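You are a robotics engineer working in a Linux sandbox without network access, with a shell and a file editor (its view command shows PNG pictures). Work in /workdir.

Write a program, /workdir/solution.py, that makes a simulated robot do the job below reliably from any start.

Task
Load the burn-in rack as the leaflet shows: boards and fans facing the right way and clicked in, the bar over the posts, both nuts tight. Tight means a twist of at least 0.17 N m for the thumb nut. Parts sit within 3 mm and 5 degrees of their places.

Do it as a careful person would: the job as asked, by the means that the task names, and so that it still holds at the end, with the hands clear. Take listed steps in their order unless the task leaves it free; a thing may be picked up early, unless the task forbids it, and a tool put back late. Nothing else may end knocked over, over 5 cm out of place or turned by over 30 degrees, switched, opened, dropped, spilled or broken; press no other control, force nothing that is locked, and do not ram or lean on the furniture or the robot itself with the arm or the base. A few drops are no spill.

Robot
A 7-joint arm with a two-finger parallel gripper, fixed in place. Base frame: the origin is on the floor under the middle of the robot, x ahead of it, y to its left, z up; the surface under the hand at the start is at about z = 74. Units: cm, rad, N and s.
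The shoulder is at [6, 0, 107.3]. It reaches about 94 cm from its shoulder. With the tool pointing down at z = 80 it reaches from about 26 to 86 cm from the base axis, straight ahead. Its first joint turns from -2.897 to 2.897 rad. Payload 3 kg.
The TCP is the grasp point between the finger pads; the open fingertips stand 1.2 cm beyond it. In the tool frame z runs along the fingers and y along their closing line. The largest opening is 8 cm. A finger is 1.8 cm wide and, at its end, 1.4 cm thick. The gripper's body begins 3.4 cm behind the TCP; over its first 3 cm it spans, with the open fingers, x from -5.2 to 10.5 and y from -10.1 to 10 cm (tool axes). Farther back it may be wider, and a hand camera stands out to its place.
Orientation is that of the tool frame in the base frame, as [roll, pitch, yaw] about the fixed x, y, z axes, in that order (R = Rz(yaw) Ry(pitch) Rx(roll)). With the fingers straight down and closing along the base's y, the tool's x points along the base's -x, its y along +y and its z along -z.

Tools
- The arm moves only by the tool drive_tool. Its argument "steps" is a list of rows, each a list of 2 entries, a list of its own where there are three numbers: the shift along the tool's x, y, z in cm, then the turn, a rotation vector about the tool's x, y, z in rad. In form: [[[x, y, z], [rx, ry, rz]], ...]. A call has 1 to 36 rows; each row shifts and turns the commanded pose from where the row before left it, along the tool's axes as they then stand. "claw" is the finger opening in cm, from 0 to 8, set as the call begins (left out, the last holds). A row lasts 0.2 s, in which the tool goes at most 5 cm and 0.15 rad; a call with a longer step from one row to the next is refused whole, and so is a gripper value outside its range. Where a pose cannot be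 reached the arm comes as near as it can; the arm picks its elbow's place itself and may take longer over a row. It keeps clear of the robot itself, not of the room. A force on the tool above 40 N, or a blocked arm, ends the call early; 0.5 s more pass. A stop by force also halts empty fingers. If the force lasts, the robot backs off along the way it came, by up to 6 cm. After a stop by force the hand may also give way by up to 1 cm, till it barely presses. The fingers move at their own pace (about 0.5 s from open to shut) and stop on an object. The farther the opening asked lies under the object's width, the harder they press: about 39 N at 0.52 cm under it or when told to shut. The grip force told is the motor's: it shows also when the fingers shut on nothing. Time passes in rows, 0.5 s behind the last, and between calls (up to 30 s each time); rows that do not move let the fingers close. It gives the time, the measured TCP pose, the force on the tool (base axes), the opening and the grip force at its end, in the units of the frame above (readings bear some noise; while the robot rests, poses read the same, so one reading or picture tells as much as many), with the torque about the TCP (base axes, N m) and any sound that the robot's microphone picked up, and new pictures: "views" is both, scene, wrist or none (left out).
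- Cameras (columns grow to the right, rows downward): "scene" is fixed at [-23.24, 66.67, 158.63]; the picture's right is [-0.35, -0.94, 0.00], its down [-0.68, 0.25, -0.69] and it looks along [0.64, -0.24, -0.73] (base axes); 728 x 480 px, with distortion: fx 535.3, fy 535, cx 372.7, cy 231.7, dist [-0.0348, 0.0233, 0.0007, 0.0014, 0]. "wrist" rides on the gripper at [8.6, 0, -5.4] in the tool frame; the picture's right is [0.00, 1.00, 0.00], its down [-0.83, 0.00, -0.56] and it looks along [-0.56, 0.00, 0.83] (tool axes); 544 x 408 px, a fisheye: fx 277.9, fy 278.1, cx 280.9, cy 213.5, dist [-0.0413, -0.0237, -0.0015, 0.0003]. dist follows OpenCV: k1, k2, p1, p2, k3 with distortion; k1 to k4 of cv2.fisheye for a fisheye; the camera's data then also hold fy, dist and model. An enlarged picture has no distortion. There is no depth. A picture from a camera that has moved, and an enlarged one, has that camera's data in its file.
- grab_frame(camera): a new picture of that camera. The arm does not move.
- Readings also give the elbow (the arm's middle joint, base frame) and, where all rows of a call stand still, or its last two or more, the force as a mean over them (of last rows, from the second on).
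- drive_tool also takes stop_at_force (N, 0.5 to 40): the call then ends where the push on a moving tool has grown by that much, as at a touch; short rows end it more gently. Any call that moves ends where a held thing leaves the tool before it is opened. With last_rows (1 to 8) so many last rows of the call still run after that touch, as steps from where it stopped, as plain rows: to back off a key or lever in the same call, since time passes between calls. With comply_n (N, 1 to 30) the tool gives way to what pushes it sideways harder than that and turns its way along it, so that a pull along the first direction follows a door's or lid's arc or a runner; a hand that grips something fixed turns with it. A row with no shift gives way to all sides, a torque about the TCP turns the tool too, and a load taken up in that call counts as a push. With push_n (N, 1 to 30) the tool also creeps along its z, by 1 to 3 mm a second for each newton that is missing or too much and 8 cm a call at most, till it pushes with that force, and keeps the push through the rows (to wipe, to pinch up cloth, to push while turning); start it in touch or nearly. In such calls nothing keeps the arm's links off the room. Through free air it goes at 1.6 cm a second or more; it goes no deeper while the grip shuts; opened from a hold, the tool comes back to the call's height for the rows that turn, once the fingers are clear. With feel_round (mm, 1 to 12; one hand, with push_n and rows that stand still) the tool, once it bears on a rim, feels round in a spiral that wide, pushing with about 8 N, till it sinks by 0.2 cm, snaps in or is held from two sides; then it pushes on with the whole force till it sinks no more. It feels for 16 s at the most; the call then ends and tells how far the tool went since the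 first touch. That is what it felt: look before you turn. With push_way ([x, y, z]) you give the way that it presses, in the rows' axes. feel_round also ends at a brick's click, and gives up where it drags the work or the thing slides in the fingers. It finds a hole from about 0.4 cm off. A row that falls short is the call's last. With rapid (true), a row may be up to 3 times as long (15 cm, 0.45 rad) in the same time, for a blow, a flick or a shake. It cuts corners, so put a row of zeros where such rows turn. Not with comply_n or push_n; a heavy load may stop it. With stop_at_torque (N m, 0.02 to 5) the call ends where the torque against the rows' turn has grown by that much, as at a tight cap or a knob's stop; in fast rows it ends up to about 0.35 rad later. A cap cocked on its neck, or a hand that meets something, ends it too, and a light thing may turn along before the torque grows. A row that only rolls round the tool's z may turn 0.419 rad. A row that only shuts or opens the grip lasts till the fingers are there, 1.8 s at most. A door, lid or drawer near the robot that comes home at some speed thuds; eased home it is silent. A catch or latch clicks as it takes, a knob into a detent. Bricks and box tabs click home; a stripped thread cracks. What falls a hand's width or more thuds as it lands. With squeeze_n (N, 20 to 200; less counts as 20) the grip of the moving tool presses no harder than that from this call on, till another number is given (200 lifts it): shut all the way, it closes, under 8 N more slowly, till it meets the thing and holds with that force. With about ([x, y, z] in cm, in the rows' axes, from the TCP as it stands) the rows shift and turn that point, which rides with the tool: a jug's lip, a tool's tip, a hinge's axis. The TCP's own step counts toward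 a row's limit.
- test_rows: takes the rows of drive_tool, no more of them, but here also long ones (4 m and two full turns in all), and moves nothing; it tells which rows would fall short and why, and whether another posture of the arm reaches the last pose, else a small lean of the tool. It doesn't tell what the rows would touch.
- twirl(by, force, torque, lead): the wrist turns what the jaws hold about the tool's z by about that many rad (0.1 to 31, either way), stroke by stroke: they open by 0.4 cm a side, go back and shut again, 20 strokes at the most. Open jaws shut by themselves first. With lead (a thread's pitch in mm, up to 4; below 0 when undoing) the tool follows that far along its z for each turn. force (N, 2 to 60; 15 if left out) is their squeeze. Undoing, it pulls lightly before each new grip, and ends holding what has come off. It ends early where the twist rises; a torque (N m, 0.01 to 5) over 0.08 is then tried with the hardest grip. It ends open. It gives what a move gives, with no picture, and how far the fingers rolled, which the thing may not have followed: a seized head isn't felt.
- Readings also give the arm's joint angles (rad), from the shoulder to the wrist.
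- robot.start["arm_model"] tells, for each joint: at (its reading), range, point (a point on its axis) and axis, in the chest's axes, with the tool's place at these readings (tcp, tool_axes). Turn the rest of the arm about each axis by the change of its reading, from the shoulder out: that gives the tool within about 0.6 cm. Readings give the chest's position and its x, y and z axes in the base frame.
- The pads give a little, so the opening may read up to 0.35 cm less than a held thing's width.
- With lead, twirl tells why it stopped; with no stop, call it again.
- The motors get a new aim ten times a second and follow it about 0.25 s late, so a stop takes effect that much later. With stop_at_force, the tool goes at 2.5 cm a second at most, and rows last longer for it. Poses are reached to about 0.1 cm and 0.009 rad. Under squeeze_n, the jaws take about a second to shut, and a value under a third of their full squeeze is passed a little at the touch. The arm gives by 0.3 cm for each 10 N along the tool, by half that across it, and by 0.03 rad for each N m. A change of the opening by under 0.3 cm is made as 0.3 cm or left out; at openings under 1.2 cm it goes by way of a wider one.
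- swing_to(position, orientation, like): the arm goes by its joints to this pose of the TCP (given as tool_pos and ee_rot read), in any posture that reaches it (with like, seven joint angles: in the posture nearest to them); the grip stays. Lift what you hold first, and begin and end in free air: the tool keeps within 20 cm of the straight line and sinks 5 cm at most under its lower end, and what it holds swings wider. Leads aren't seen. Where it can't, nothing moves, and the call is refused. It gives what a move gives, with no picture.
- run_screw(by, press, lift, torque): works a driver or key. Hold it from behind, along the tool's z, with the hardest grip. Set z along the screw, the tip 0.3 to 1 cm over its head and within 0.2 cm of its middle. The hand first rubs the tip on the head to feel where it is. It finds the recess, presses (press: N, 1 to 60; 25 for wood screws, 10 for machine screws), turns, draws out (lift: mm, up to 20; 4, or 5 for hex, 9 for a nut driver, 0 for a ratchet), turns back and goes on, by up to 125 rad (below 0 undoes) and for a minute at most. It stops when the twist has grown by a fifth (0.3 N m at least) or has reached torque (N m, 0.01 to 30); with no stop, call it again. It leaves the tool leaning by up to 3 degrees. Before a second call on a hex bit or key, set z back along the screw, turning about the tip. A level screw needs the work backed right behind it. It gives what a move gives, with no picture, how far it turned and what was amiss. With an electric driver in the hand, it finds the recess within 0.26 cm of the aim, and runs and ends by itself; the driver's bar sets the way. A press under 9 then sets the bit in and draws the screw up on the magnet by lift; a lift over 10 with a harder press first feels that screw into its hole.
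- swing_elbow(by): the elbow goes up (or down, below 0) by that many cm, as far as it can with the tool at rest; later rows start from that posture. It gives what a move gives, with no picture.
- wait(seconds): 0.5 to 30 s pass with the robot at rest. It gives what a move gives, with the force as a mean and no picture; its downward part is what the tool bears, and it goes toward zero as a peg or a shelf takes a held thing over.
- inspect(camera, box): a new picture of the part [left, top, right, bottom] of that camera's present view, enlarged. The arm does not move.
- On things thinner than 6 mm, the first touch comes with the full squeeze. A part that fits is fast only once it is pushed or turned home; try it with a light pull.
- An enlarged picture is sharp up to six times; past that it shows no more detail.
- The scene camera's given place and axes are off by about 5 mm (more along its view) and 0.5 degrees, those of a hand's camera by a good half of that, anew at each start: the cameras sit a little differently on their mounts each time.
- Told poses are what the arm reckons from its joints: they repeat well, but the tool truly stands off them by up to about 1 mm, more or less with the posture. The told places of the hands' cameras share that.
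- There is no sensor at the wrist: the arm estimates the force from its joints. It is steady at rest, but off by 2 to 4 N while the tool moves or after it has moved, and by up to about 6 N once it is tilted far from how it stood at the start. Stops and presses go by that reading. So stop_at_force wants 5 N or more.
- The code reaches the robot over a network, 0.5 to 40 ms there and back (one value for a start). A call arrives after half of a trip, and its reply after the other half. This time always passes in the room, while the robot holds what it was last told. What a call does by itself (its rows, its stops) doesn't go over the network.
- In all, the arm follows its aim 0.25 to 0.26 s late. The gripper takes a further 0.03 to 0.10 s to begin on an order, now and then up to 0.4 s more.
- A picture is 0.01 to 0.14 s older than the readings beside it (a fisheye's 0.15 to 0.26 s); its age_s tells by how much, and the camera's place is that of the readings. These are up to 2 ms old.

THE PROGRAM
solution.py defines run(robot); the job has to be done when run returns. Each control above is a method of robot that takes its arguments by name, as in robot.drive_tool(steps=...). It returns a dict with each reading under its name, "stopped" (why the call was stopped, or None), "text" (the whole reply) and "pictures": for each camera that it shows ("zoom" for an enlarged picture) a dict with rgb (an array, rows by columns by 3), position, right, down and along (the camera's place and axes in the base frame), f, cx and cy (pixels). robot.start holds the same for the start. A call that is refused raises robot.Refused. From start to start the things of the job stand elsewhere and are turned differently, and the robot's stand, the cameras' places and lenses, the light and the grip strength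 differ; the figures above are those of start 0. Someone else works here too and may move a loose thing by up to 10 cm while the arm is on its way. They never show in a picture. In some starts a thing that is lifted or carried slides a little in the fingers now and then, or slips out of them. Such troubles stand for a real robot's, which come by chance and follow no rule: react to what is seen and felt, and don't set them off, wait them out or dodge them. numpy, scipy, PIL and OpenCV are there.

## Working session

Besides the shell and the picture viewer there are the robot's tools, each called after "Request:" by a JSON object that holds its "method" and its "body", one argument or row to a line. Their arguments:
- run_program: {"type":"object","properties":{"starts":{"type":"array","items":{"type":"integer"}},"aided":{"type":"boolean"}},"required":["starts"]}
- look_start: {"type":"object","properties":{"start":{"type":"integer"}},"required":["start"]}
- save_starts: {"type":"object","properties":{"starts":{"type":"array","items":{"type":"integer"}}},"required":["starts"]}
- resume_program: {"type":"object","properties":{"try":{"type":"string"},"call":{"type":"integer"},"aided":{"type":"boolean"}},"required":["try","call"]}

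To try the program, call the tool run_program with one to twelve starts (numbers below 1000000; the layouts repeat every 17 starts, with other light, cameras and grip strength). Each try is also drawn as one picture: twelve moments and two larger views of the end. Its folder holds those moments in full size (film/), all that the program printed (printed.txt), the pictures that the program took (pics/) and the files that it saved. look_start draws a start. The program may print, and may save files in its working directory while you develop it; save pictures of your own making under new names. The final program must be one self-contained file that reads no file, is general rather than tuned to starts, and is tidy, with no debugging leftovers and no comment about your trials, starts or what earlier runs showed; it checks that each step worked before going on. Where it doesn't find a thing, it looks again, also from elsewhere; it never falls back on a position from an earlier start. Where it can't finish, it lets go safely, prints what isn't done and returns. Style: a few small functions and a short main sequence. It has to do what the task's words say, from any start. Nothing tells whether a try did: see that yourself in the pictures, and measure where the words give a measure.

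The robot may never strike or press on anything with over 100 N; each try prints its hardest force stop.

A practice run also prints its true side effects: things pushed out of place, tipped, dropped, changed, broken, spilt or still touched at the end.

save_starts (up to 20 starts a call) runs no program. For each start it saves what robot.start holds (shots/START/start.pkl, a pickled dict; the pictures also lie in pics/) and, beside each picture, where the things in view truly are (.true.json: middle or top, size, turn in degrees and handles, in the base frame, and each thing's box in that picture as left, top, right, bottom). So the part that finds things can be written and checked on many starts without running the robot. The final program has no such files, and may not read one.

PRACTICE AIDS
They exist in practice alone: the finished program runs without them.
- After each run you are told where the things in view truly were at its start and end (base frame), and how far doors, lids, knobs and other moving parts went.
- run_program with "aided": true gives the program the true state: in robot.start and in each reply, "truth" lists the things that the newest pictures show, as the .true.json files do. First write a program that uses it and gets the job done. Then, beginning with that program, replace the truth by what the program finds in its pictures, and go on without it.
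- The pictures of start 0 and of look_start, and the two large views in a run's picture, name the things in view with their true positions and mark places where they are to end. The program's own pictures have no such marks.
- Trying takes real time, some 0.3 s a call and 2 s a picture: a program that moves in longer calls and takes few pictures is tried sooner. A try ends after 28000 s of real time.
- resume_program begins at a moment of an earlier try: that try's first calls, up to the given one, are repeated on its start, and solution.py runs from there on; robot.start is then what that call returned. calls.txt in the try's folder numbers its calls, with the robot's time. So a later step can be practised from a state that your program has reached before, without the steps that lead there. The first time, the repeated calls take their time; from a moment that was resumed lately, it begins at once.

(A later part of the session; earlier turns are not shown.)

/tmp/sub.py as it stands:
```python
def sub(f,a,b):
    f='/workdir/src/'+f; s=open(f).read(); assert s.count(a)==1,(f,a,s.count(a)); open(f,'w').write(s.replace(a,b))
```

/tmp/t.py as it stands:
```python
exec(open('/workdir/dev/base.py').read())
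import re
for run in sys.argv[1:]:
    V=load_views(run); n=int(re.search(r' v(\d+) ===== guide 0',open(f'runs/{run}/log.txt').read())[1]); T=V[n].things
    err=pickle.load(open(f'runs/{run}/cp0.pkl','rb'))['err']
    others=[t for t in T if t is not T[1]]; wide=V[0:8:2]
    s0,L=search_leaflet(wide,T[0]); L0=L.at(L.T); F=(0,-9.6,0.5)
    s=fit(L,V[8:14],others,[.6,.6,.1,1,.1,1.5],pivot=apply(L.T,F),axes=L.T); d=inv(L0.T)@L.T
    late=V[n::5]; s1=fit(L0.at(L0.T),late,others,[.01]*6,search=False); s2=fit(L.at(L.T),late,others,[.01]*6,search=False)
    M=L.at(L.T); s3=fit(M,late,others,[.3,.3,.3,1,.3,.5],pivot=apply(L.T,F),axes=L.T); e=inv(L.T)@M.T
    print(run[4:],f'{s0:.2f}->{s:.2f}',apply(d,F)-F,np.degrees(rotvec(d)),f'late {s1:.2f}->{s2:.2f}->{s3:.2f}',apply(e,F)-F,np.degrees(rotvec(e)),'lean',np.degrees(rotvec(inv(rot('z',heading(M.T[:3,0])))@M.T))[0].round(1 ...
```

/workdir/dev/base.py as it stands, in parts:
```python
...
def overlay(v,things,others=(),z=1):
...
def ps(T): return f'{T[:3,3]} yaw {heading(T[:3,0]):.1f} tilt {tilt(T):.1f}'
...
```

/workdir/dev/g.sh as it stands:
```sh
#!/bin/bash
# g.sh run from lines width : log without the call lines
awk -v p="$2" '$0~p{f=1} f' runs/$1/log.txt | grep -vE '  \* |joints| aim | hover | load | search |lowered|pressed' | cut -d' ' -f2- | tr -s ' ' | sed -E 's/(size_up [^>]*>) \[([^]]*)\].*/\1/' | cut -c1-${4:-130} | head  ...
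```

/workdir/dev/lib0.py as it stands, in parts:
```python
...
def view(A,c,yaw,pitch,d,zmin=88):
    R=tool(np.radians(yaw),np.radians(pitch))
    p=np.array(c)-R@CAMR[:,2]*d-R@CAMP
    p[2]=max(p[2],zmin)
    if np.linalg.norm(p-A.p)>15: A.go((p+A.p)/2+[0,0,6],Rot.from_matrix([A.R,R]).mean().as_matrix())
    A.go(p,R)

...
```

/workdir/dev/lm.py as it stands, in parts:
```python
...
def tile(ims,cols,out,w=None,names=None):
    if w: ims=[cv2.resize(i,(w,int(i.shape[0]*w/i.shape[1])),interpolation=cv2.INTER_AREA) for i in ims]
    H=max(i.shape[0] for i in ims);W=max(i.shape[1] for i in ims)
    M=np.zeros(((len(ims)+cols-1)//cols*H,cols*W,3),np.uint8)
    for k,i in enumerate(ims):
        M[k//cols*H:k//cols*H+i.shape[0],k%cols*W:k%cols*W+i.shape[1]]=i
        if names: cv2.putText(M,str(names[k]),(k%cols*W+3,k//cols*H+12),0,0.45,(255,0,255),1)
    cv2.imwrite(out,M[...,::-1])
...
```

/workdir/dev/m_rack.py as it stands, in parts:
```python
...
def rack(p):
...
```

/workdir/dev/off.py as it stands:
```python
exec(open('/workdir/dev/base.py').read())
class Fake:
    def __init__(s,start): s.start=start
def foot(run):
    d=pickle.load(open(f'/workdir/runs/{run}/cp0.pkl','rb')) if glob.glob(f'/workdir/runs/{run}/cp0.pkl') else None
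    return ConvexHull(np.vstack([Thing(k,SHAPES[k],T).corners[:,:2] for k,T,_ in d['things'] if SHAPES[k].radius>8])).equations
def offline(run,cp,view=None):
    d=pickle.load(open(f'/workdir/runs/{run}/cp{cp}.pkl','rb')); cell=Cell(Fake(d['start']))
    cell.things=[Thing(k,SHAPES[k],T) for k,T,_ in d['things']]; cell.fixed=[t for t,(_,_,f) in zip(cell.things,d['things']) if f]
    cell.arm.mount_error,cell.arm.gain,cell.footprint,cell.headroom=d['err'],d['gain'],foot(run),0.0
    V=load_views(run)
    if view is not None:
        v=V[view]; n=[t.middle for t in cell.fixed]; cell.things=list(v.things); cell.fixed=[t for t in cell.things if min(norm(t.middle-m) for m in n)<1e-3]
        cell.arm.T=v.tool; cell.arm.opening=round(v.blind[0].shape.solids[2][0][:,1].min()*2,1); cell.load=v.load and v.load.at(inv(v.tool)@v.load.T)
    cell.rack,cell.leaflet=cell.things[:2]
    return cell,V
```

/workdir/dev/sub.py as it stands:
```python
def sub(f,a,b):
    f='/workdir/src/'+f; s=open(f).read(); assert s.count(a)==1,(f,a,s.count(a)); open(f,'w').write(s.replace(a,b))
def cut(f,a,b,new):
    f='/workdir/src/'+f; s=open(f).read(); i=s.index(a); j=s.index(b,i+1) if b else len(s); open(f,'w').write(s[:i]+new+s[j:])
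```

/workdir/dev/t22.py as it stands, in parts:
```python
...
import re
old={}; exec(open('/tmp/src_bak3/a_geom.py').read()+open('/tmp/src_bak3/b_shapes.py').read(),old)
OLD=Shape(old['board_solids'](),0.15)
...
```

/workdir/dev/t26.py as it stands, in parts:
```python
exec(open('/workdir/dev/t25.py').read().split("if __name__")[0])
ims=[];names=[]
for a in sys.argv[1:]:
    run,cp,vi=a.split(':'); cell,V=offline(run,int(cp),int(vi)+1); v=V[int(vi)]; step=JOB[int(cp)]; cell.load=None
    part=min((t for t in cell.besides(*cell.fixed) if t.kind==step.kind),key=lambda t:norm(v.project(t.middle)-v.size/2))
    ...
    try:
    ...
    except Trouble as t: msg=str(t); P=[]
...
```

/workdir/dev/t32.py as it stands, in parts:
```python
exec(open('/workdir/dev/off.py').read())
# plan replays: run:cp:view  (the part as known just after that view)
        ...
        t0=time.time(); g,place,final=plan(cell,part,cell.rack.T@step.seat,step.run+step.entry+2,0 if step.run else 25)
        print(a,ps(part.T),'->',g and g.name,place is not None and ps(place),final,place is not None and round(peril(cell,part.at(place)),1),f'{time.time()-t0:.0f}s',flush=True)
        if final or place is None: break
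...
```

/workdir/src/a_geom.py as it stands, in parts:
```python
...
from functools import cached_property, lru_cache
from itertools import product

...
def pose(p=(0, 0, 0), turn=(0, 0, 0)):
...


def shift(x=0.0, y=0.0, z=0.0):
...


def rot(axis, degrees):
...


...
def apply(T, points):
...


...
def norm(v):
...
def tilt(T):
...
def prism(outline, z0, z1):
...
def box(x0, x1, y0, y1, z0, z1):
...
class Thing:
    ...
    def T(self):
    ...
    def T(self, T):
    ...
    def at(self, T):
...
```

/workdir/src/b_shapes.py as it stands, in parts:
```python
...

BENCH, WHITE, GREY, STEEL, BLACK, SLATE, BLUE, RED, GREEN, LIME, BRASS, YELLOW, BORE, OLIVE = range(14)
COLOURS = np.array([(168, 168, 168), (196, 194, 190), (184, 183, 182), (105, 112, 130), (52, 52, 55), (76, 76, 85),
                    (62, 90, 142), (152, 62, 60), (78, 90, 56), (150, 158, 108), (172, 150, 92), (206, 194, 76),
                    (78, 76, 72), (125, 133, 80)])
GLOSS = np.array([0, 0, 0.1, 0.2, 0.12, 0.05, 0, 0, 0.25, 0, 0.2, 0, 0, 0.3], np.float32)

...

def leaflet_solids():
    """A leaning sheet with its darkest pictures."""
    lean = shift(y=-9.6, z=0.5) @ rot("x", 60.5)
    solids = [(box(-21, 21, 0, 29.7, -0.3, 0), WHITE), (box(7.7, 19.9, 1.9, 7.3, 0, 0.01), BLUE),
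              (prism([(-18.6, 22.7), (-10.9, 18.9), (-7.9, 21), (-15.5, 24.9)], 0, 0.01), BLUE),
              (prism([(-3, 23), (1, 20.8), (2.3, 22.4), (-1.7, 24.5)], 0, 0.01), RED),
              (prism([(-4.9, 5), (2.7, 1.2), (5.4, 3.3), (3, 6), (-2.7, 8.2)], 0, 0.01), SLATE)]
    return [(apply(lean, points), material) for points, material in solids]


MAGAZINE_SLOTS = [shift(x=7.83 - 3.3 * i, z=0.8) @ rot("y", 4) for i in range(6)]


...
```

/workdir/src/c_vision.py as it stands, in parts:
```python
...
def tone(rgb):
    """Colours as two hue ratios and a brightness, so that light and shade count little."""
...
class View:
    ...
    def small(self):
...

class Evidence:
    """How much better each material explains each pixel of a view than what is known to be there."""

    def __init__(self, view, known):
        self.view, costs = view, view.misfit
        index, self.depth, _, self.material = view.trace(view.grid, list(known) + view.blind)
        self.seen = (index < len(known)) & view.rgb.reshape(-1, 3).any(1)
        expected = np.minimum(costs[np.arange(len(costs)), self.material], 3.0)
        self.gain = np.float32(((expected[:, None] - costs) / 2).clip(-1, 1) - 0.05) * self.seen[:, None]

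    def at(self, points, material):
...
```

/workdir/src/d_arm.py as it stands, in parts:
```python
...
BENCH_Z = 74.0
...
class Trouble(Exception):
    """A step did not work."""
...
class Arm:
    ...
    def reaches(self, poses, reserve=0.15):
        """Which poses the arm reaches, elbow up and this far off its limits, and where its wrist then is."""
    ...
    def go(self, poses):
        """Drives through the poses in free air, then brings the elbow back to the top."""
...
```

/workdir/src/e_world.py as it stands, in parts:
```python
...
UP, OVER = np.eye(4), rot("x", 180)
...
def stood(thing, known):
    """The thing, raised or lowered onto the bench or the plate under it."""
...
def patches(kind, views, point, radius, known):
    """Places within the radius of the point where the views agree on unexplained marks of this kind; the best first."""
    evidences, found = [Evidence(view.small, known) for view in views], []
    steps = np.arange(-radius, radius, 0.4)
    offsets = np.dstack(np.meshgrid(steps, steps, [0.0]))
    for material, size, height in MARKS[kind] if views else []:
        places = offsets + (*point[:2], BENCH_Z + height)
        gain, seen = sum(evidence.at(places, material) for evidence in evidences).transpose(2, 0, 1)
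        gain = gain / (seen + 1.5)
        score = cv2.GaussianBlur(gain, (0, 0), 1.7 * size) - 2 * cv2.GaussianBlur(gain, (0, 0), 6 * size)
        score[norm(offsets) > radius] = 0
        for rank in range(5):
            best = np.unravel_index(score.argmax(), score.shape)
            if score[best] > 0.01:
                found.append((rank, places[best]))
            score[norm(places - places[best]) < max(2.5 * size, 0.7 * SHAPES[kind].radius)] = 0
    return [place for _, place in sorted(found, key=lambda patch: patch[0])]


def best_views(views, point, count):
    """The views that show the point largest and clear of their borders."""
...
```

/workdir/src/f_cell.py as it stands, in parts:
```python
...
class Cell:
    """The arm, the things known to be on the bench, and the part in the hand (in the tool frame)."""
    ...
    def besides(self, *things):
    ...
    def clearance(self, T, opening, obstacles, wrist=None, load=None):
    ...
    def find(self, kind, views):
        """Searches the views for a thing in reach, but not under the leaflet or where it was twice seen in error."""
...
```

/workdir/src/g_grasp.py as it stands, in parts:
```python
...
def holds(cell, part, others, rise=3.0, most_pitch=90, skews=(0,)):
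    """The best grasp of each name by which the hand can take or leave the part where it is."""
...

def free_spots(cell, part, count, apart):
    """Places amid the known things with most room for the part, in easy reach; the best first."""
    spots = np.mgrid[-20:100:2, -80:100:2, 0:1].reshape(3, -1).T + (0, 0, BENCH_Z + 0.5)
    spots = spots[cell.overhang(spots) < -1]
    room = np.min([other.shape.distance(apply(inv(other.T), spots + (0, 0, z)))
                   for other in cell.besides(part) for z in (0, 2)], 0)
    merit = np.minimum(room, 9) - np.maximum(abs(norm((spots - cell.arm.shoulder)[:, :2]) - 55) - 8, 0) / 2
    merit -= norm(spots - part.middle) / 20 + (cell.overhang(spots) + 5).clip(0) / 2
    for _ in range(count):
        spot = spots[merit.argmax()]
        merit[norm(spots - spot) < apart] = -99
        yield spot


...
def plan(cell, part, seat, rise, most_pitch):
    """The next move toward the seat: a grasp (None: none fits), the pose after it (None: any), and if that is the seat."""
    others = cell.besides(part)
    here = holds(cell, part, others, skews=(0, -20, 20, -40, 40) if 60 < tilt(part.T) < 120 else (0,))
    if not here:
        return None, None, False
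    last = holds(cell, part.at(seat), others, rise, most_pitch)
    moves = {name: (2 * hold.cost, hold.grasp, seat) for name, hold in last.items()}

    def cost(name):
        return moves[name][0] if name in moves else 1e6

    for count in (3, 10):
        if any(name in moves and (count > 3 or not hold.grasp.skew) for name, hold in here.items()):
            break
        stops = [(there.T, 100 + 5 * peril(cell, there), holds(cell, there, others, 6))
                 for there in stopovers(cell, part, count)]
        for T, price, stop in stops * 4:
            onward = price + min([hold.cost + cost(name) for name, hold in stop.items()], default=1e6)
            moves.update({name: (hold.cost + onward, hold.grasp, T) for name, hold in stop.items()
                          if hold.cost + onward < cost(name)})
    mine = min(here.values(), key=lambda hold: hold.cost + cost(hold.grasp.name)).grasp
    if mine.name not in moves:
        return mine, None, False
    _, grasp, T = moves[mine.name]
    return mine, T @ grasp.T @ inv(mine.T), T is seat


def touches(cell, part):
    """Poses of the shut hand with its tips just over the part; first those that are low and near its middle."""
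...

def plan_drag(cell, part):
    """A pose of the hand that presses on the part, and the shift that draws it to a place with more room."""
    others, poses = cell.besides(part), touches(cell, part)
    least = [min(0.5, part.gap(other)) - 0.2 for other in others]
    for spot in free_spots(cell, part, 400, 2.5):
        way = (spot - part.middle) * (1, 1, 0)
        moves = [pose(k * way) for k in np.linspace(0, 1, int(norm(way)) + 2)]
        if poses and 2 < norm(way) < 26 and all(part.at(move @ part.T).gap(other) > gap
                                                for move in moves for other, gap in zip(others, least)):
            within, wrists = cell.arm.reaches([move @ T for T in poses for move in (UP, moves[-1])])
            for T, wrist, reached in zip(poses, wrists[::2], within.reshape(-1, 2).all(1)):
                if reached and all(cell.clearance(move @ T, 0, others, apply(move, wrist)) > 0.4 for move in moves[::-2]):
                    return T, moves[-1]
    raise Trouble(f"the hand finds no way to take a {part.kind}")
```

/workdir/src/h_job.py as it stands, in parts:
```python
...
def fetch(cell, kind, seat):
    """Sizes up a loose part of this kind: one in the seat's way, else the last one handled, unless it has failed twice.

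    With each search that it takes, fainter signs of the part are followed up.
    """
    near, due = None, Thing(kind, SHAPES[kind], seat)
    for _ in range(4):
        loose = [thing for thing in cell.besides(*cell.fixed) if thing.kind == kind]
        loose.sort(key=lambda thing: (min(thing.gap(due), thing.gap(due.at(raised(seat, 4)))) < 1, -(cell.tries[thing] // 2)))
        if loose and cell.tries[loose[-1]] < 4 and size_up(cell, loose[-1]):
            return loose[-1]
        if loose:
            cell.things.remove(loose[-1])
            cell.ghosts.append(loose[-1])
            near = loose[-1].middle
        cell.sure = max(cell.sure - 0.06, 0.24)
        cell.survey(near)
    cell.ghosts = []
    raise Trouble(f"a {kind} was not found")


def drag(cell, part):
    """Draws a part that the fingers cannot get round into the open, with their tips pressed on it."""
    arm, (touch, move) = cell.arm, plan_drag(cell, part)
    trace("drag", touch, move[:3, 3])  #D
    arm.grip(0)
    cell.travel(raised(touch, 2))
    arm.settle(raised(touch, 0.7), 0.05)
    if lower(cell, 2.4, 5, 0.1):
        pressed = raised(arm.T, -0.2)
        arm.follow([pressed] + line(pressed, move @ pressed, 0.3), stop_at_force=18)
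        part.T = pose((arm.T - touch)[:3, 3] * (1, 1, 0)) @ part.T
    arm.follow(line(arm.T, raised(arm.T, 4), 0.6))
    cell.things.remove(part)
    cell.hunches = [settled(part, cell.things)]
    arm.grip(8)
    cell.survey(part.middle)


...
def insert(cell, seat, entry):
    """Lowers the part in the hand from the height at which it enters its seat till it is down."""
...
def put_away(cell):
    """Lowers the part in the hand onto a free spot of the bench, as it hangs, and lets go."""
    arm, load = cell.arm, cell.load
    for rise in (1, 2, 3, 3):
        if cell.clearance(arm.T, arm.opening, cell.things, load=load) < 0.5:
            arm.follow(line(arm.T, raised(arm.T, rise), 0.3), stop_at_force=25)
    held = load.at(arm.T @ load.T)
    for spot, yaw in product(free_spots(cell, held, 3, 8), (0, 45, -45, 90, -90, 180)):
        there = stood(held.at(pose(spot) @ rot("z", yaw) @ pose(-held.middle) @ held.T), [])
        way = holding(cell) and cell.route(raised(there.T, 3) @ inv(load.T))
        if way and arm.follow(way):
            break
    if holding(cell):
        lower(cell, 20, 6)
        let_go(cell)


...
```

View /workdir/v/a.png

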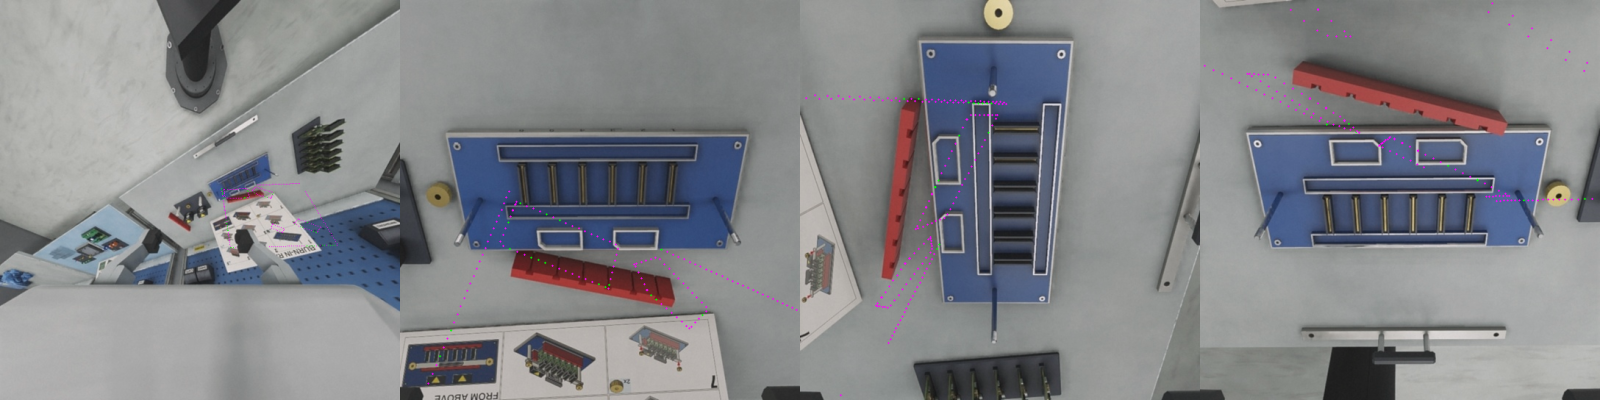

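```bash
cd /workdir && dev/g.sh 033_start78 " v17[0-9] INJECT" 22 120; echo; dev/g.sh 033_start81 " v19[0-9] INJECT" 14 120; echo;  dev/g.sh 032_start61 " v12[0-9] INJECT" 8 120
```

```text
c921 v174 INJECT sleeve at [-0.93 12.71 5.43]
c921 v174 TROUBLE injected
c934 v177 surveyed [sleeve<[56.51 44.11 77.47] yaw -0.2 tilt 3.1>] missing []
c946 v181 size_up sleeve<[56.83 44.01 77.45] yaw 0.0 tilt 0.5>
c946 v181 TROUBLE the hand finds no way to take a sleeve
c958 v185 size_up sleeve<[56.81 44. 77.45] yaw 0.1 tilt 0.0>
c958 v185 TROUBLE the hand finds no way to take a sleeve
c964 v187 size_up sleeve<[62.77 12.64 78.31] yaw 4.0 tilt 0.0>
c964 v187 plan sleeve (0, 1, 0) 0 True <[36.63 40.21 75.36] r[ 0. -0.01 44.88]> lean 0.04 0.01
c1013 v195 sits sleeve [0.99] [ 0. -0. 0.05] [ 0.31 -0.19 -0.02]
c1013 v195 ===== sleeve 11
c1025 v199 size_up sleeve<[56.85 43.97 77.44] yaw 0.2 tilt 0.0>
c1025 v199 TROUBLE the hand finds no way to take a sleeve
c1037 v203 size_up sleeve<[56.84 44. 77.44] yaw -1.2 tilt 0.0>
c1037 v203 TROUBLE the hand finds no way to take a sleeve
c1049 v207 size_up sleeve<[56.91 44.04 77.43] yaw 0.9 tilt 1.4>
c1049 v207 TROUBLE the hand finds no way to take a sleeve
c1061 v211 size_up sleeve<[56.86 44.13 77.39] yaw 0.7 tilt 2.0>
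c1061 v211 TROUBLE the hand finds no way to take a sleeve
c1073 v214 surveyed [sleeve<[33.31 42.44 77.46] yaw 0.2 tilt 1.2>] missing []
c1085 v218 size_up sleeve<[35.29 42.78 77.4 ] yaw -0.7 tilt 0.0>
c1095 v221 surveyed [sleeve<[57.99 39.18 77.55] yaw 0.0 tilt 1.3>] missing []


c672 v127 INJECT sleeve at [ 4.55 12.68 6.17]
c672 v127 TROUBLE injected
c707 v136 gone nut<[66.19 8.99 75.52] yaw -0.8 tilt 1.2> -0.36
c752 v148 surveyed [nut<[69.09 9.74 75.51] yaw -1.1 tilt 1.9>] missing [sleeve]
c760 v150 size_up sleeve<[73.09 1.59 78.34] yaw 5.2 tilt 0.0>
c760 v150 plan sleeve (0, 1, 0) 0 True <[36.67 40.19 75.36] r[ 0.02 -0.01 44.95]> lean 0.03 0.02
c806 v158 sits sleeve [0.97] [ 0.06 -0.04 0.04] [ 0.28 -0.05 -0.03]
c806 v158 ===== sleeve 11
```

```bash
cd /workdir && cat dev/mv.py | head -20; python dev/mv.py 4 +400 033_start78:174 033_start78:175 033_start78:177 033_start78:178 033_start81:199 033_start81:200 032_start61:127 032_start61:128 2>&1 | tail -1; dev/g.sh 033_start81 " v19[5-9] " 12 120
```

```text
exec(open('/workdir/dev/base.py').read())
# usage: mv.py cols width run:idx ...
ims=[];names=[];C={}
for a in sys.argv[3:]:
    r,i=a.split(':'); i=int(i)
    if r not in C: C={r:load_views(r)}
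    V=C[r]; v=V[i]; w=V[min(i+1,len(V)-1)]
    T=list(w.things)+([v.load] if v.load else [])
    ims.append(overlay(v,[t for t in T if v.shows(v.project(t.corners),-20).any()]) if int(sys.argv[2])>0 else v.rgb); names.append(a)
tile(ims,int(sys.argv[1]),'v/a.png',w=abs(int(sys.argv[2])),names=names)
c1045 v195 surveyed [sleeve<[76.53 33.73 75.3 ] yaw 47.3 tilt 82.0>] missing []
c1051 v197 size_up sleeve<[76.57 33.79 75.21] yaw 47.2 tilt 80.9>
c1051 v197 plan sleeve (1, -1, -45) 0 False <[62.44 12.44 74.7 ] r[ 35.18 -84.92 35.18]> lean 9.13 0.00
c1070 v199 no low way
c1071 v199 TROUBLE a part has slipped out of the fingers
c1148 v220 surveyed [sleeve<[86.51 37.44 74.66] yaw 40.5 tilt 90.8>] missing []
c1161 v224 size_up sleeve<[87.56 37.14 74.86] yaw 34.3 tilt 94.8>
c1170 v227 gone sleeve<[75.57 25.28 78.21] yaw -1.1 tilt 0.3> 0.22
c1230 v245 shifted magazine<[37.32 64.98 74.51] yaw -108.7 tilt 0.6> magazine<[37.27 64.61 74.74] yaw -108.4 tilt 0.7> 0
c1230 v245 surveyed [sleeve<[75.53 25.22 78.25] yaw 0.4 tilt 0.2> sleeve<[77.31 53.53 77.52] yaw -0.1 tilt 0.9>] missing
c1243 v249 size_up sleeve<[77.42 53.34 77.44] yaw -0.1 tilt 0.0>
c1252 v252 surveyed [sleeve<[78.47 51.34 77.46] yaw 0.0 tilt 0.3>] missing []
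```

View /workdir/v/a.png

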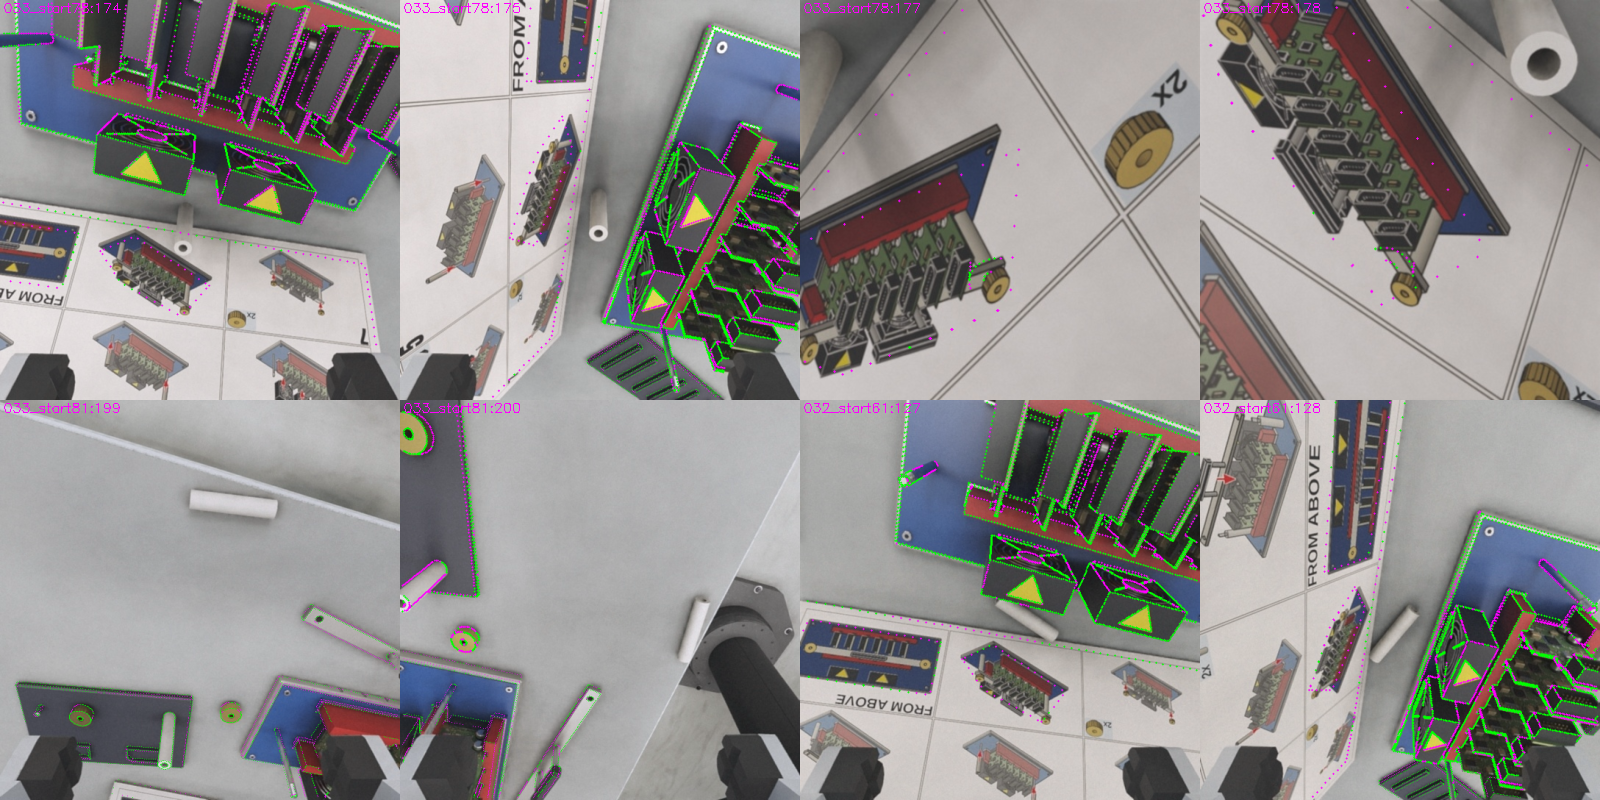

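```bash
cd /workdir && python - <<'E'
import sys; sys.path.insert(0,'dev')
from sub import *
sub('c_vision.py','''class Evidence:
''','''def highlights(view, bare):
    """How much brighter each pixel is than the bare bench beside it, where it is part of a narrow strip."""
    half = int(1.3 * view.f / (view.T[2, 3] - BENCH_Z)) + 1
    disc = cv2.getStructuringElement(cv2.MORPH_ELLIPSE, (2 * half + 1,) * 2)
    shade = cv2.GaussianBlur(tone(view.rgb)[..., 2], (0, 0), 0.6)
    inner = cv2.erode(np.uint8(bare).reshape(shade.shape), np.ones((3, 3)))
    return cv2.morphologyEx(np.where(inner, shade, 9), cv2.MORPH_TOPHAT, disc).ravel() * inner.ravel()


class Evidence:
''')
sub('c_vision.py','''        expected = np.minimum(costs[np.arange(len(costs)), self.material], 3.0)
        self.gain = np.float32(((expected[:, None] - costs) / 2).clip(-1, 1) - 0.05) * self.seen[:, None]
''','''        gain = (np.minimum(costs[np.arange(len(costs)), self.material], 3.0)[:, None] - costs) / 2
        gain[:, WHITE] += (highlights(view, self.seen & (index < 0)) / 0.15 - 0.2).clip(0, 0.8)
        self.gain = np.float32(gain.clip(-1, 1) - 0.05) * self.seen[:, None]
''')
E
cat > dev/t33.py <<'E'
exec(open('/workdir/dev/off.py').read())
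# t33 run:cp:kind:v1-v2 : Cell.find among these views
ims=[];names=[]
for a in sys.argv[1:]:
    run,cp,kind,r=a.split(':'); i,j=map(int,r.split('-')); cell,V=offline(run,int(cp),i); t0=time.time()
    views=V[i:j+1]; P=patches(kind,views,cell.rack.middle,52,cell.things); print(a,'patches',' '.join(f'{p[0]:.0f},{p[1]:.0f}' for p in P))
    t=cell.find(kind,views); print('  ->',t and ps(t.T),f'{time.time()-t0:.0f}s')
    v=best_views(views,t.middle,1)[0] if t else views[0]
    e=Evidence(v.small,cell.things); g=np.uint8((e.gain[:,WHITE].reshape(v.small.size[::-1])*127+128).clip(0,255))
    ims+=[overlay(v,[t] if t else [],cell.things),np.dstack([g]*3)]; names+=[a,'']
tile(ims,6,'v/a.png',w=260,names=names)
E
python dev/t33.py 033_start78:10:sleeve:174-176 033_start81:10:sleeve:199-201 032_start61:10:sleeve:127-129 2>&1 | cut -c1-200
```

```text
033_start78:10:sleeve:174-176 patches 55,44 59,5 53,39 59,25 66,36 22,44 58,43 47,47 68,35 51,37
search sleeve ['0.64@53,39/0', '0.10@56,8/90', '0.04@53,38/88', '0.00@60,8/0']
  -> [53.25 38.87 74.01] yaw -1.0 tilt 0.3 15s
033_start81:10:sleeve:199-201 patches 44,8 56,10 84,30 60,6 88,26 72,26 47,9 36,5 65,24 58,8
search sleeve ['0.60@58,8/90', '0.60@58,8/90', '0.60@58,8/90', '0.32@44,8/0', '0.31@44,8/0']
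  -> [55.43 10.04 74.68] yaw 53.3 tilt 90.1 14s
032_start61:10:sleeve:127-129 patches 56,44 53,40 69,30 55,35 43,43 37,47 59,41 59,25 65,36 47,47
search sleeve ['0.56@54,37/90', '0.56@54,37/90', '0.48@68,34/1', '0.28@44,43/90', '0.10@52,45/90']
  -> [52.88 40.55 74.72] yaw 23.6 tilt 90.1 20s
```

View /workdir/v/a.png

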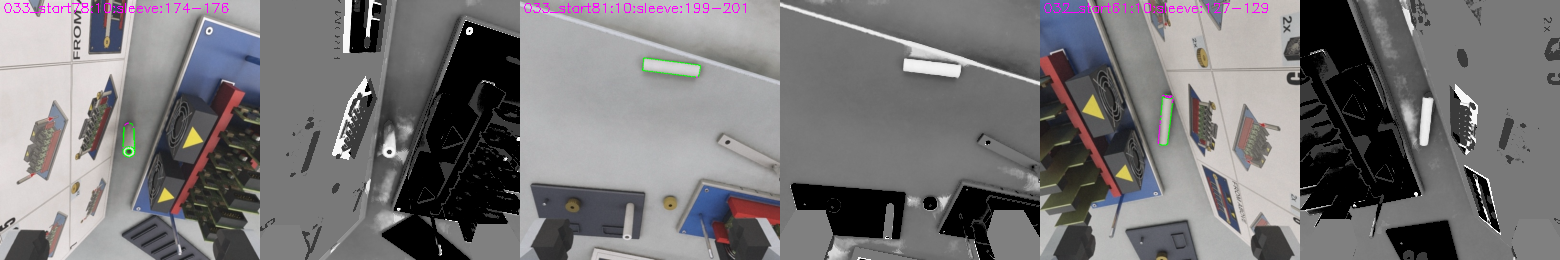

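```bash
cd /workdir && python - <<'E'
import sys; sys.path.insert(0,'dev')
from sub import *
sub('b_shapes.py','BORE, OLIVE = range(14)','BORE, OLIVE, PRINT = range(15)')
sub('b_shapes.py','(78, 76, 72), (125, 133, 80)])','(78, 76, 72), (125, 133, 80), (80, 84, 100)])')
sub('b_shapes.py','0.2, 0, 0, 0.3], np.float32)','0.2, 0, 0, 0.3, 0], np.float32)')
cut('b_shapes.py','def leaflet_solids','MAGAZINE_SLOTS = ','''def leaflet_solids():
    """A leaning sheet with its darkest pictures; the room under it counts as filled."""
    lean = shift(y=-9.6, z=0.5) @ rot("x", 60.5)
    solids = [(box(-21, 21, 0, 29.7, -0.3, 0), WHITE), (box(7.7, 19.9, 1.9, 7.3, 0, 0.01), PRINT),
              (prism([(-18.6, 22.7), (-10.9, 18.9), (-7.9, 21), (-15.5, 24.9)], 0, 0.01), PRINT),
              (prism([(-3, 23), (1, 20.8), (2.3, 22.4), (-1.7, 24.5)], 0, 0.01), PRINT),
              (prism([(-4.9, 5), (2.7, 1.2), (5.4, 3.3), (3, 6), (-2.7, 8.2)], 0, 0.01), PRINT),
              (prism([(-0.01, 0.1), (-0.01, 16), (-7, 3.4)], -19, 19)[:, ::-1], WHITE)]
    return [(apply(lean, points), material) for points, material in solids]


''')
sub('c_vision.py','self.seen = (index < len(known)) & view.rgb.reshape(-1, 3).any(1)','self.seen = (index < len(known)) & (self.material != PRINT) & view.rgb.reshape(-1, 3).any(1)')
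E
python -c "
exec(open('/workdir/dev/base.py').read())
print(leaflet_solids()[-1][0])"
(python dev/t33.py 033_start78:10:sleeve:174-176 033_start81:10:sleeve:199-219 032_start61:10:sleeve:127-129 2>&1 | cut -c1-200 > /tmp/o1 & python /tmp/t.py 033_start78 033_start81 033_start73 033_start70 > /tmp/o2; wait); cat /tmp/o1 /tmp/o2
```

```text
[[-19.    -9.54   0.58]
 [-19.    -1.71  14.42]
 [-19.    -1.83   0.01]
 [ 19.    -9.54   0.58]
 [ 19.    -1.71  14.42]
 [ 19.    -1.83   0.01]]
033_start78:10:sleeve:174-176 patches 53,39 59,5 55,13 59,25 42,44 22,44 41,58 47,47 54,16 51,37
search sleeve ['0.64@53,39/0', '0.06@51,39/90']
  -> [53.25 38.87 74.01] yaw -1.0 tilt 0.3 13s
033_start81:10:sleeve:199-219 patches 97,37 60,6 85,75 56,9 26,22 102,44 100,44 76,75 68,72 22,21
search sleeve ['0.60@58,8/90', '0.60@58,8/90', '0.19@22,19/90', '0.17@22,20/88', '0.09@22,19/1']
  -> [55.43 10.04 74.67] yaw 53.3 tilt 90.1 33s
032_start61:10:sleeve:127-129 patches 43,43 53,40 53,41 55,35 49,23 37,47 47,47 59,25 58,34 47,47
search sleeve ['0.56@54,37/90', '0.56@54,37/90', '0.56@54,37/90', '0.56@54,37/90', '0.28@44,43/90']
  -> [52.88 40.55 74.72] yaw 23.6 tilt 90.1 30s
start78 0.75->0.66 [ 0.01 -0.12 -0.02] [-0.33 -0.05  0.34] late 0.35->0.45->0.54 [-0.21 -0.06  0.01] [ 0.01  0.02 -0.32] lean -0.6 74.53
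start81 0.80->0.63 [-0.22  0.04  0.3 ] [ 0.4  -0.03  0.19] late 0.25->0.29->0.60 [-0.06 -0.35  0.54] [-0.73 -0.12 -0.32] lean -0.6 74.6
start73 0.80->0.67 [-0.17 -0.37 -0.05] [ 0.02  0.   -0.3 ] late 0.27->0.19->0.56 [ 0.02  0.38 -0.28] [-0.29  0.15  0.34] lean -0.6 74.64
start70 0.53->0.62 [ 0.21 -0.37  0.33] [ 1.83 -0.03 -0.26] late 0.25->0.38->0.44 [-0.06 -0.11  0.26] [-0.4   0.16  0.51] lean 1.3 74.52
```

```bash
cd /workdir && python - <<'E'
import sys; sys.path.insert(0,'dev')
from sub import *
sub('e_world.py','for rank in range(5):','for rank in range(8):')
sub('a_geom.py','from itertools import product','from itertools import islice, product')
sub('g_grasp.py','''def free_spots(''','''def pickups(cell, part, others):
    """The holds by which the part can be taken; for one that lies, skewed ones too."""
    return holds(cell, part, others, skews=(0, -20, 20, -40, 40) if 60 < tilt(part.T) < 120 else (0,))


def free_spots(''')
sub('g_grasp.py','''    here = holds(cell, part, others, skews=(0, -20, 20, -40, 40) if 60 < tilt(part.T) < 120 else (0,))
''','''    here = pickups(cell, part, others)
''')
cut('g_grasp.py','def plan_drag',None,'''def drags(cell, part):
    """Poses of the hand that press on the part, each with a shift that draws it to a place with more room."""
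    others, poses = cell.besides(part), touches(cell, part)
    least = [min(0.5, part.gap(other)) - 0.2 for other in others]
    for spot in free_spots(cell, part, 400, 2.5):
        way = (spot - part.middle) * (1, 1, 0)
        moves = [pose(k * way) for k in np.linspace(0, 1, int(norm(way)) + 2)]
        if poses and 2 < norm(way) < 26 and all(part.at(move @ part.T).gap(other) > gap
                                                for move in moves for other, gap in zip(others, least)):
            within, wrists = cell.arm.reaches([move @ T for T in poses for move in (UP, moves[-1])])
            for T, wrist, reached in zip(poses, wrists[::2], within.reshape(-1, 2).all(1)):
                if reached and all(cell.clearance(move @ T, 0, others, apply(move, wrist)) > 0.4 for move in moves[::-2]):
                    yield T, moves[-1]
                    break


def plan_drag(cell, part):
    """A drag after which the part can be taken; failing that, another one each time."""
    options = []
    for touch, move in islice(drags(cell, part), 15):
        if pickups(cell, part.at(move @ part.T), cell.besides(part)):
            return touch, move
        options.append((touch, move))
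    if not options:
        raise Trouble(f"the hand finds no way to take a {part.kind}")
    return options[cell.tries["drag"] % len(options)]
''')
sub('h_job.py','''    arm, (touch, move) = cell.arm, plan_drag(cell, part)
''','''    cell.tries.update((part, "drag"))
    arm, (touch, move) = cell.arm, plan_drag(cell, part)
''')
sub('h_job.py','max(cell.sure - 0.06, 0.24)','max(cell.sure - 0.06, 0.3)')
E
dev/g.sh 033_start71 "===== guide 1" 26 150
```

```text
c103 v25 ===== guide 1
c110 v27 size_up guide<[69.68 35.37 76.12] yaw 112.5 tilt 0.0>
c110 v27 plan guide (0, -1, 0) 0 True <[34.64 34.65 75.36] r[ 0.02 -0.03 -45.16]> lean 0.03 0.03
c134 v29 INJECT guide at [4.8 3.46 9.02]
c134 v29 TROUBLE injected
c154 v33 size_up guide<[24.01 56.12 76.09] yaw -101.7 tilt 0.0>
c154 v33 drag <[24.08 56.35 79.89] r[-180. 0. 0.]> [-2.01 -4.12 -0. ]
c175 v36 surveyed [guide<[22.02 52.07 76.11] yaw -101.6 tilt 0.1>] missing []
c183 v38 size_up guide<[22.01 52.05 76.16] yaw -101.7 tilt 0.1>
c183 v38 drag <[22.08 52.28 79.96] r[-180. 0. 0.]> [ 1.99 3.95 -0. ]
c203 v41 surveyed [guide<[22.27 52.62 76.08] yaw -101.8 tilt 0.1>] missing []
c210 v43 size_up guide<[22.28 52.63 76.16] yaw -101.8 tilt 0.1>
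c210 v43 drag <[22.35 52.86 79.96] r[-180. 0. 0.]> [ 1.72 3.37 -0. ]
c228 v46 surveyed [guide<[23.81 55.79 76.15] yaw -101.7 tilt 0.2>] missing []
c234 v48 size_up guide<[23.82 55.8 76.17] yaw -101.7 tilt 0.1>
c234 v48 drag <[23.89 56.03 79.98] r[-180. 0. 0.]> [-1.82 -3.8 -0. ]
c254 v51 surveyed [guide<[22.09 52.09 76.12] yaw -101.6 tilt 0.1>] missing []
c261 v53 size_up guide<[22.07 52.08 76.11] yaw -101.7 tilt 0.0>
c261 v53 drag <[22.14 52.31 79.91] r[-180. 0. 0.]> [ 1.93 3.92 -0. ]
c281 v56 surveyed [guide<[23.96 55.8 76.13] yaw -101.6 tilt 0.1>] missing []
c288 v58 size_up guide<[23.94 55.79 76.14] yaw -101.7 tilt 0.1>
c288 v58 drag <[24.01 56.02 79.94] r[-180. 0. 0.]> [-1.94 -3.79 -0. ]
c309 v61 surveyed [guide<[22.06 52.15 76.11] yaw -101.6 tilt 0.1>] missing []
c317 v63 size_up guide<[22.05 52.11 76.15] yaw -101.6 tilt 0.1>
c317 v63 drag <[22.13 52.34 79.95] r[-180. 0. 0.]> [ 1.95 3.89 -0. ]
c336 v66 surveyed [guide<[23.79 55.66 76.13] yaw -101.4 tilt 0.2>] missing []
```

```bash
cd /workdir && python - <<'E'
import sys; sys.path.insert(0,'dev')
from sub import *
sub('a_geom.py','from itertools import islice, product','from itertools import chain, islice, product')
sub('h_job.py','''    for spot, yaw in product(free_spots(cell, held, 3, 8), (0, 45, -45, 90, -90, 180)):
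        there = stood(held.at(pose(spot) @ rot("z", yaw) @ pose(-held.middle) @ held.T), [])
''','''    places = [stood(held.at(pose(spot) @ rot("z", yaw) @ pose(-held.middle) @ held.T), [])
              for spot, yaw in product(free_spots(cell, held, 4, 8), (0, 45, -45, 90, -90, 180))]
    for there in chain((there for there in places if pickups(cell, there, cell.things)), places):
''')
sub('h_job.py','"""Lowers the part in the hand onto a free spot of the bench, as it hangs, and lets go."""','"""Lowers the part in the hand onto the bench as it hangs, best where it can be taken again, and lets go."""')
E
cat > /tmp/t3.py <<'E'
exec(open('/workdir/dev/off.py').read())
cell,V=offline('033_start71',1,29); print(cell.load and cell.load.kind)
cell2,_=offline('033_start71',1,28); load=cell2.load; held=load.at(cell2.arm.T@load.T); cell=cell2
t0=time.time()
for spot,yaw in product(free_spots(cell,held,4,8),(0,45,-45,90)):
    there=stood(held.at(pose(spot)@rot('z',yaw)@pose(-held.middle)@held.T),[]); print(spot[:2],yaw,len(pickups(cell,there,cell.things)),round(min(there.gap(o) for o in cell.things),1),end='; ')
print(time.time()-t0)
E
python /tmp/t3.py; python dev/t26.py 033_start71:1:32 033_start71:1:37 2>&1 | cut -c1-200
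```

```text
None
[58. 38.] 0 50 1.8; [58. 38.] 45 61 2.0; [58. 38.] -45 26 -0.4; [58. 38.] 90 34 -0.5; [24. 56.] 0 14 -0.5; [24. 56.] 45 32 -0.5; [24. 56.] -45 4 0.1; [24. 56.] 90 5 -0.3; [58.  0.] 0 87 1.9; [58.  0.] 45 94 2.0; [58.  0.] -45 80 0.2; [58.  0.] 90 45 2.0; [66. 36.] 0 55 1.6; [66. 36.] 45 94 2.0; [66. 36.] -45 27 1.4; [66. 36.] 90 68 1.1; 13.099635362625122
Traceback (most recent call last):
  File "/workdir/dev/t26.py", line 5, in <module>
    part=min((t for t in cell.besides(*cell.fixed) if t.kind==step.kind),key=lambda t:norm(v.project(t.middle)-v.size/2))
ValueError: min() iterable argument is empty
```

View /workdir/v/a.png

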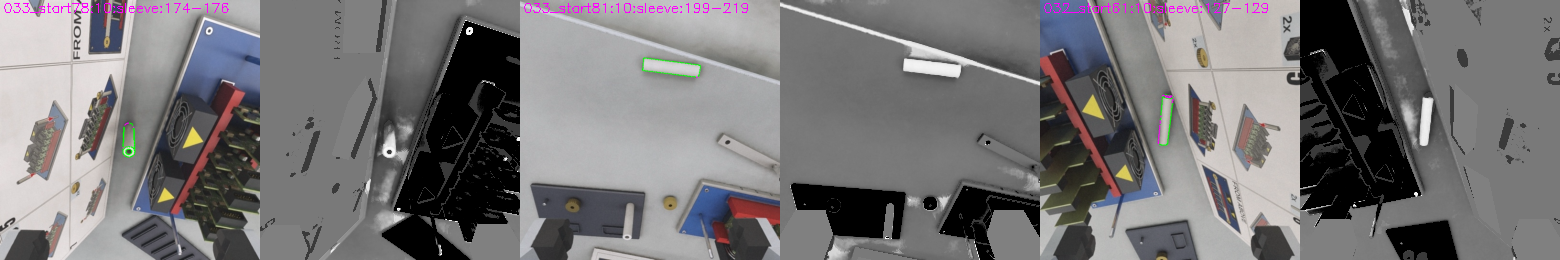

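```bash
cd /workdir && python - <<'E'
import sys; sys.path.insert(0,'dev')
from sub import *
sub('h_job.py','''    for there in chain((there for there in places if pickups(cell, there, cell.things)), places):
''','''    roomy = (there for there in places if min(map(there.gap, cell.things)) > 1 and pickups(cell, there, cell.things))
    for there in chain(roomy, places):
''')
E
python dev/t26.py 033_start71:1:31 033_start71:1:36 2>&1 | cut -c1-200
```

```text
033_start71:1:31 holds [(0, -1, 0), (0, -1, -7), (0, -1, 7)] 3s drag [-4.   -7.99] lean 0 at [-0.24  0.03  5.9 ] then 15 7s
033_start71:1:36 holds [] 2s drag [-2.02 -4.07] lean 0 at [2.81 0.43 5.9 ] then 14 8s
```

View /workdir/v/a.png

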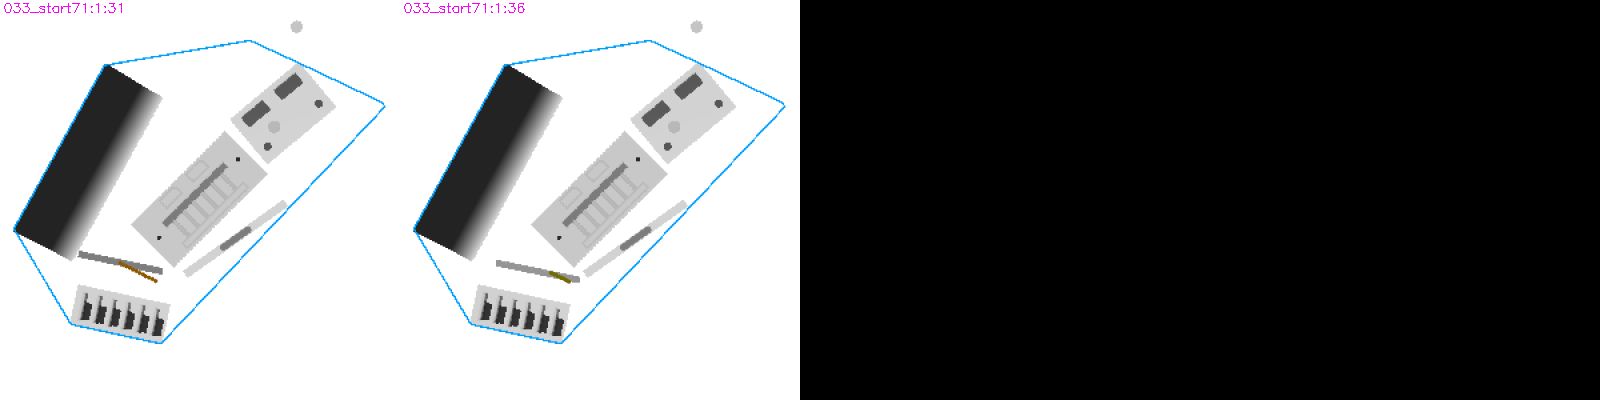

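```bash
cd /workdir && cat dev/t30.py
```

```text
exec(open('/workdir/dev/base.py').read())
import re,os
# replays of size_up: t30 kind variant run...
def grille(variant):
    S=fan_solids(); face=shift(z=3.74)@rot('x',90); extra=[]
    for side in (face,face@rot('x',180)):
        if 'R' in variant: extra+=[(apply(side,rod(0,0,r,1.24,1.25+0.002*i,24)),(SLATE,BLACK,SLATE)[i]) for i,r in enumerate((2.73,2.17,1.6))]
        if 'O' in variant: extra+=[(apply(side,rod(0,0,2.75,1.24,1.25,24)),SLATE)]
        if 'S' in variant: extra+=[(apply(side@rot('z',a),box(1.1,3.55,-.04,.04,1.24,1.3)),STEEL) for a in (45,135,225,315)]
    SHAPES['fan']=Shape(S+extra,0.15); print(len(SHAPES['fan'].planes),len(SHAPES['fan'].points))
class C:
    def besides(s,*t): return [x for x in s.things if x not in t]
    def watch(s,*a):
        s.sure=SURE; out,s.V=s.V[:2],s.V[2:]; return out
def cases(kind,runs):
    for run in runs:
        V=None
        for l in open(f'/workdir/runs/{run}/log.txt'):
            m=re.match(rf'\d+s c\d+ v(\d+) size_up {kind}<\[(.*?)\] yaw (\S+) tilt (\S+)> \[(.*?)\]',l)
            if m:
                V=V or load_views(run); n=int(m[1]); mid=np.array(m[2].split(),float); R=np.array(m[5].split(),float)
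                same=lambda a,b: len(a.things)==len(b.things) and all(np.allclose(x.T,y.T) for x,y in zip(a.things,b.things))
                idx=[n-2,n-1]
                aim=lambda v,p: norm(v.project(p)/v.size-.5)<.2
                part=min((t for t in V[n-1].things if t.kind==kind),key=lambda t:norm(t.middle-mid))
                if all(same(V[k],V[n-1]) and aim(V[k],part.middle) and V[k].load is None for k in (n-4,n-3)) and len(R)>len(look_alikes(part))+1: idx=[n-4,n-3]+idx
                yield run,idx,V,part,mid,float(m[3]),float(m[4]),R
if __name__=='__main__':
    kind,variant=sys.argv[1:3]
    if kind=='fan': grille(variant)
    log=[]; trace=lambda *a: log.append(a); ims=[]
    for run,idx,V,part,mid,yaw,tl,R in cases(kind,sys.argv[3:]):
        if R.max()<0.2: continue
        c=C(); c.things=V[idx[-1]].things; c.V=[V[i] for i in idx]; t0=time.time(); ok=size_up(c,part); r=np.array(log[-1][2])
        print(run,idx[0],len(idx),f'tilt {tl:.0f}->{tilt(part.T):.0f} dyaw {(heading(part.T[:3,0])-yaw+180)%360-180:.0f} d',part.middle-mid,'old',np.sort(R)[::-1][:3],'new',r[:5],f'{r.max():.2f} {time.time()-t0:.0f}s',flush=True)
        ims.append(overlay(V[idx[-1]],[part],c.besides(part)))
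    tile(ims[:12],4,f'v/a{variant}.png',w=400)
```

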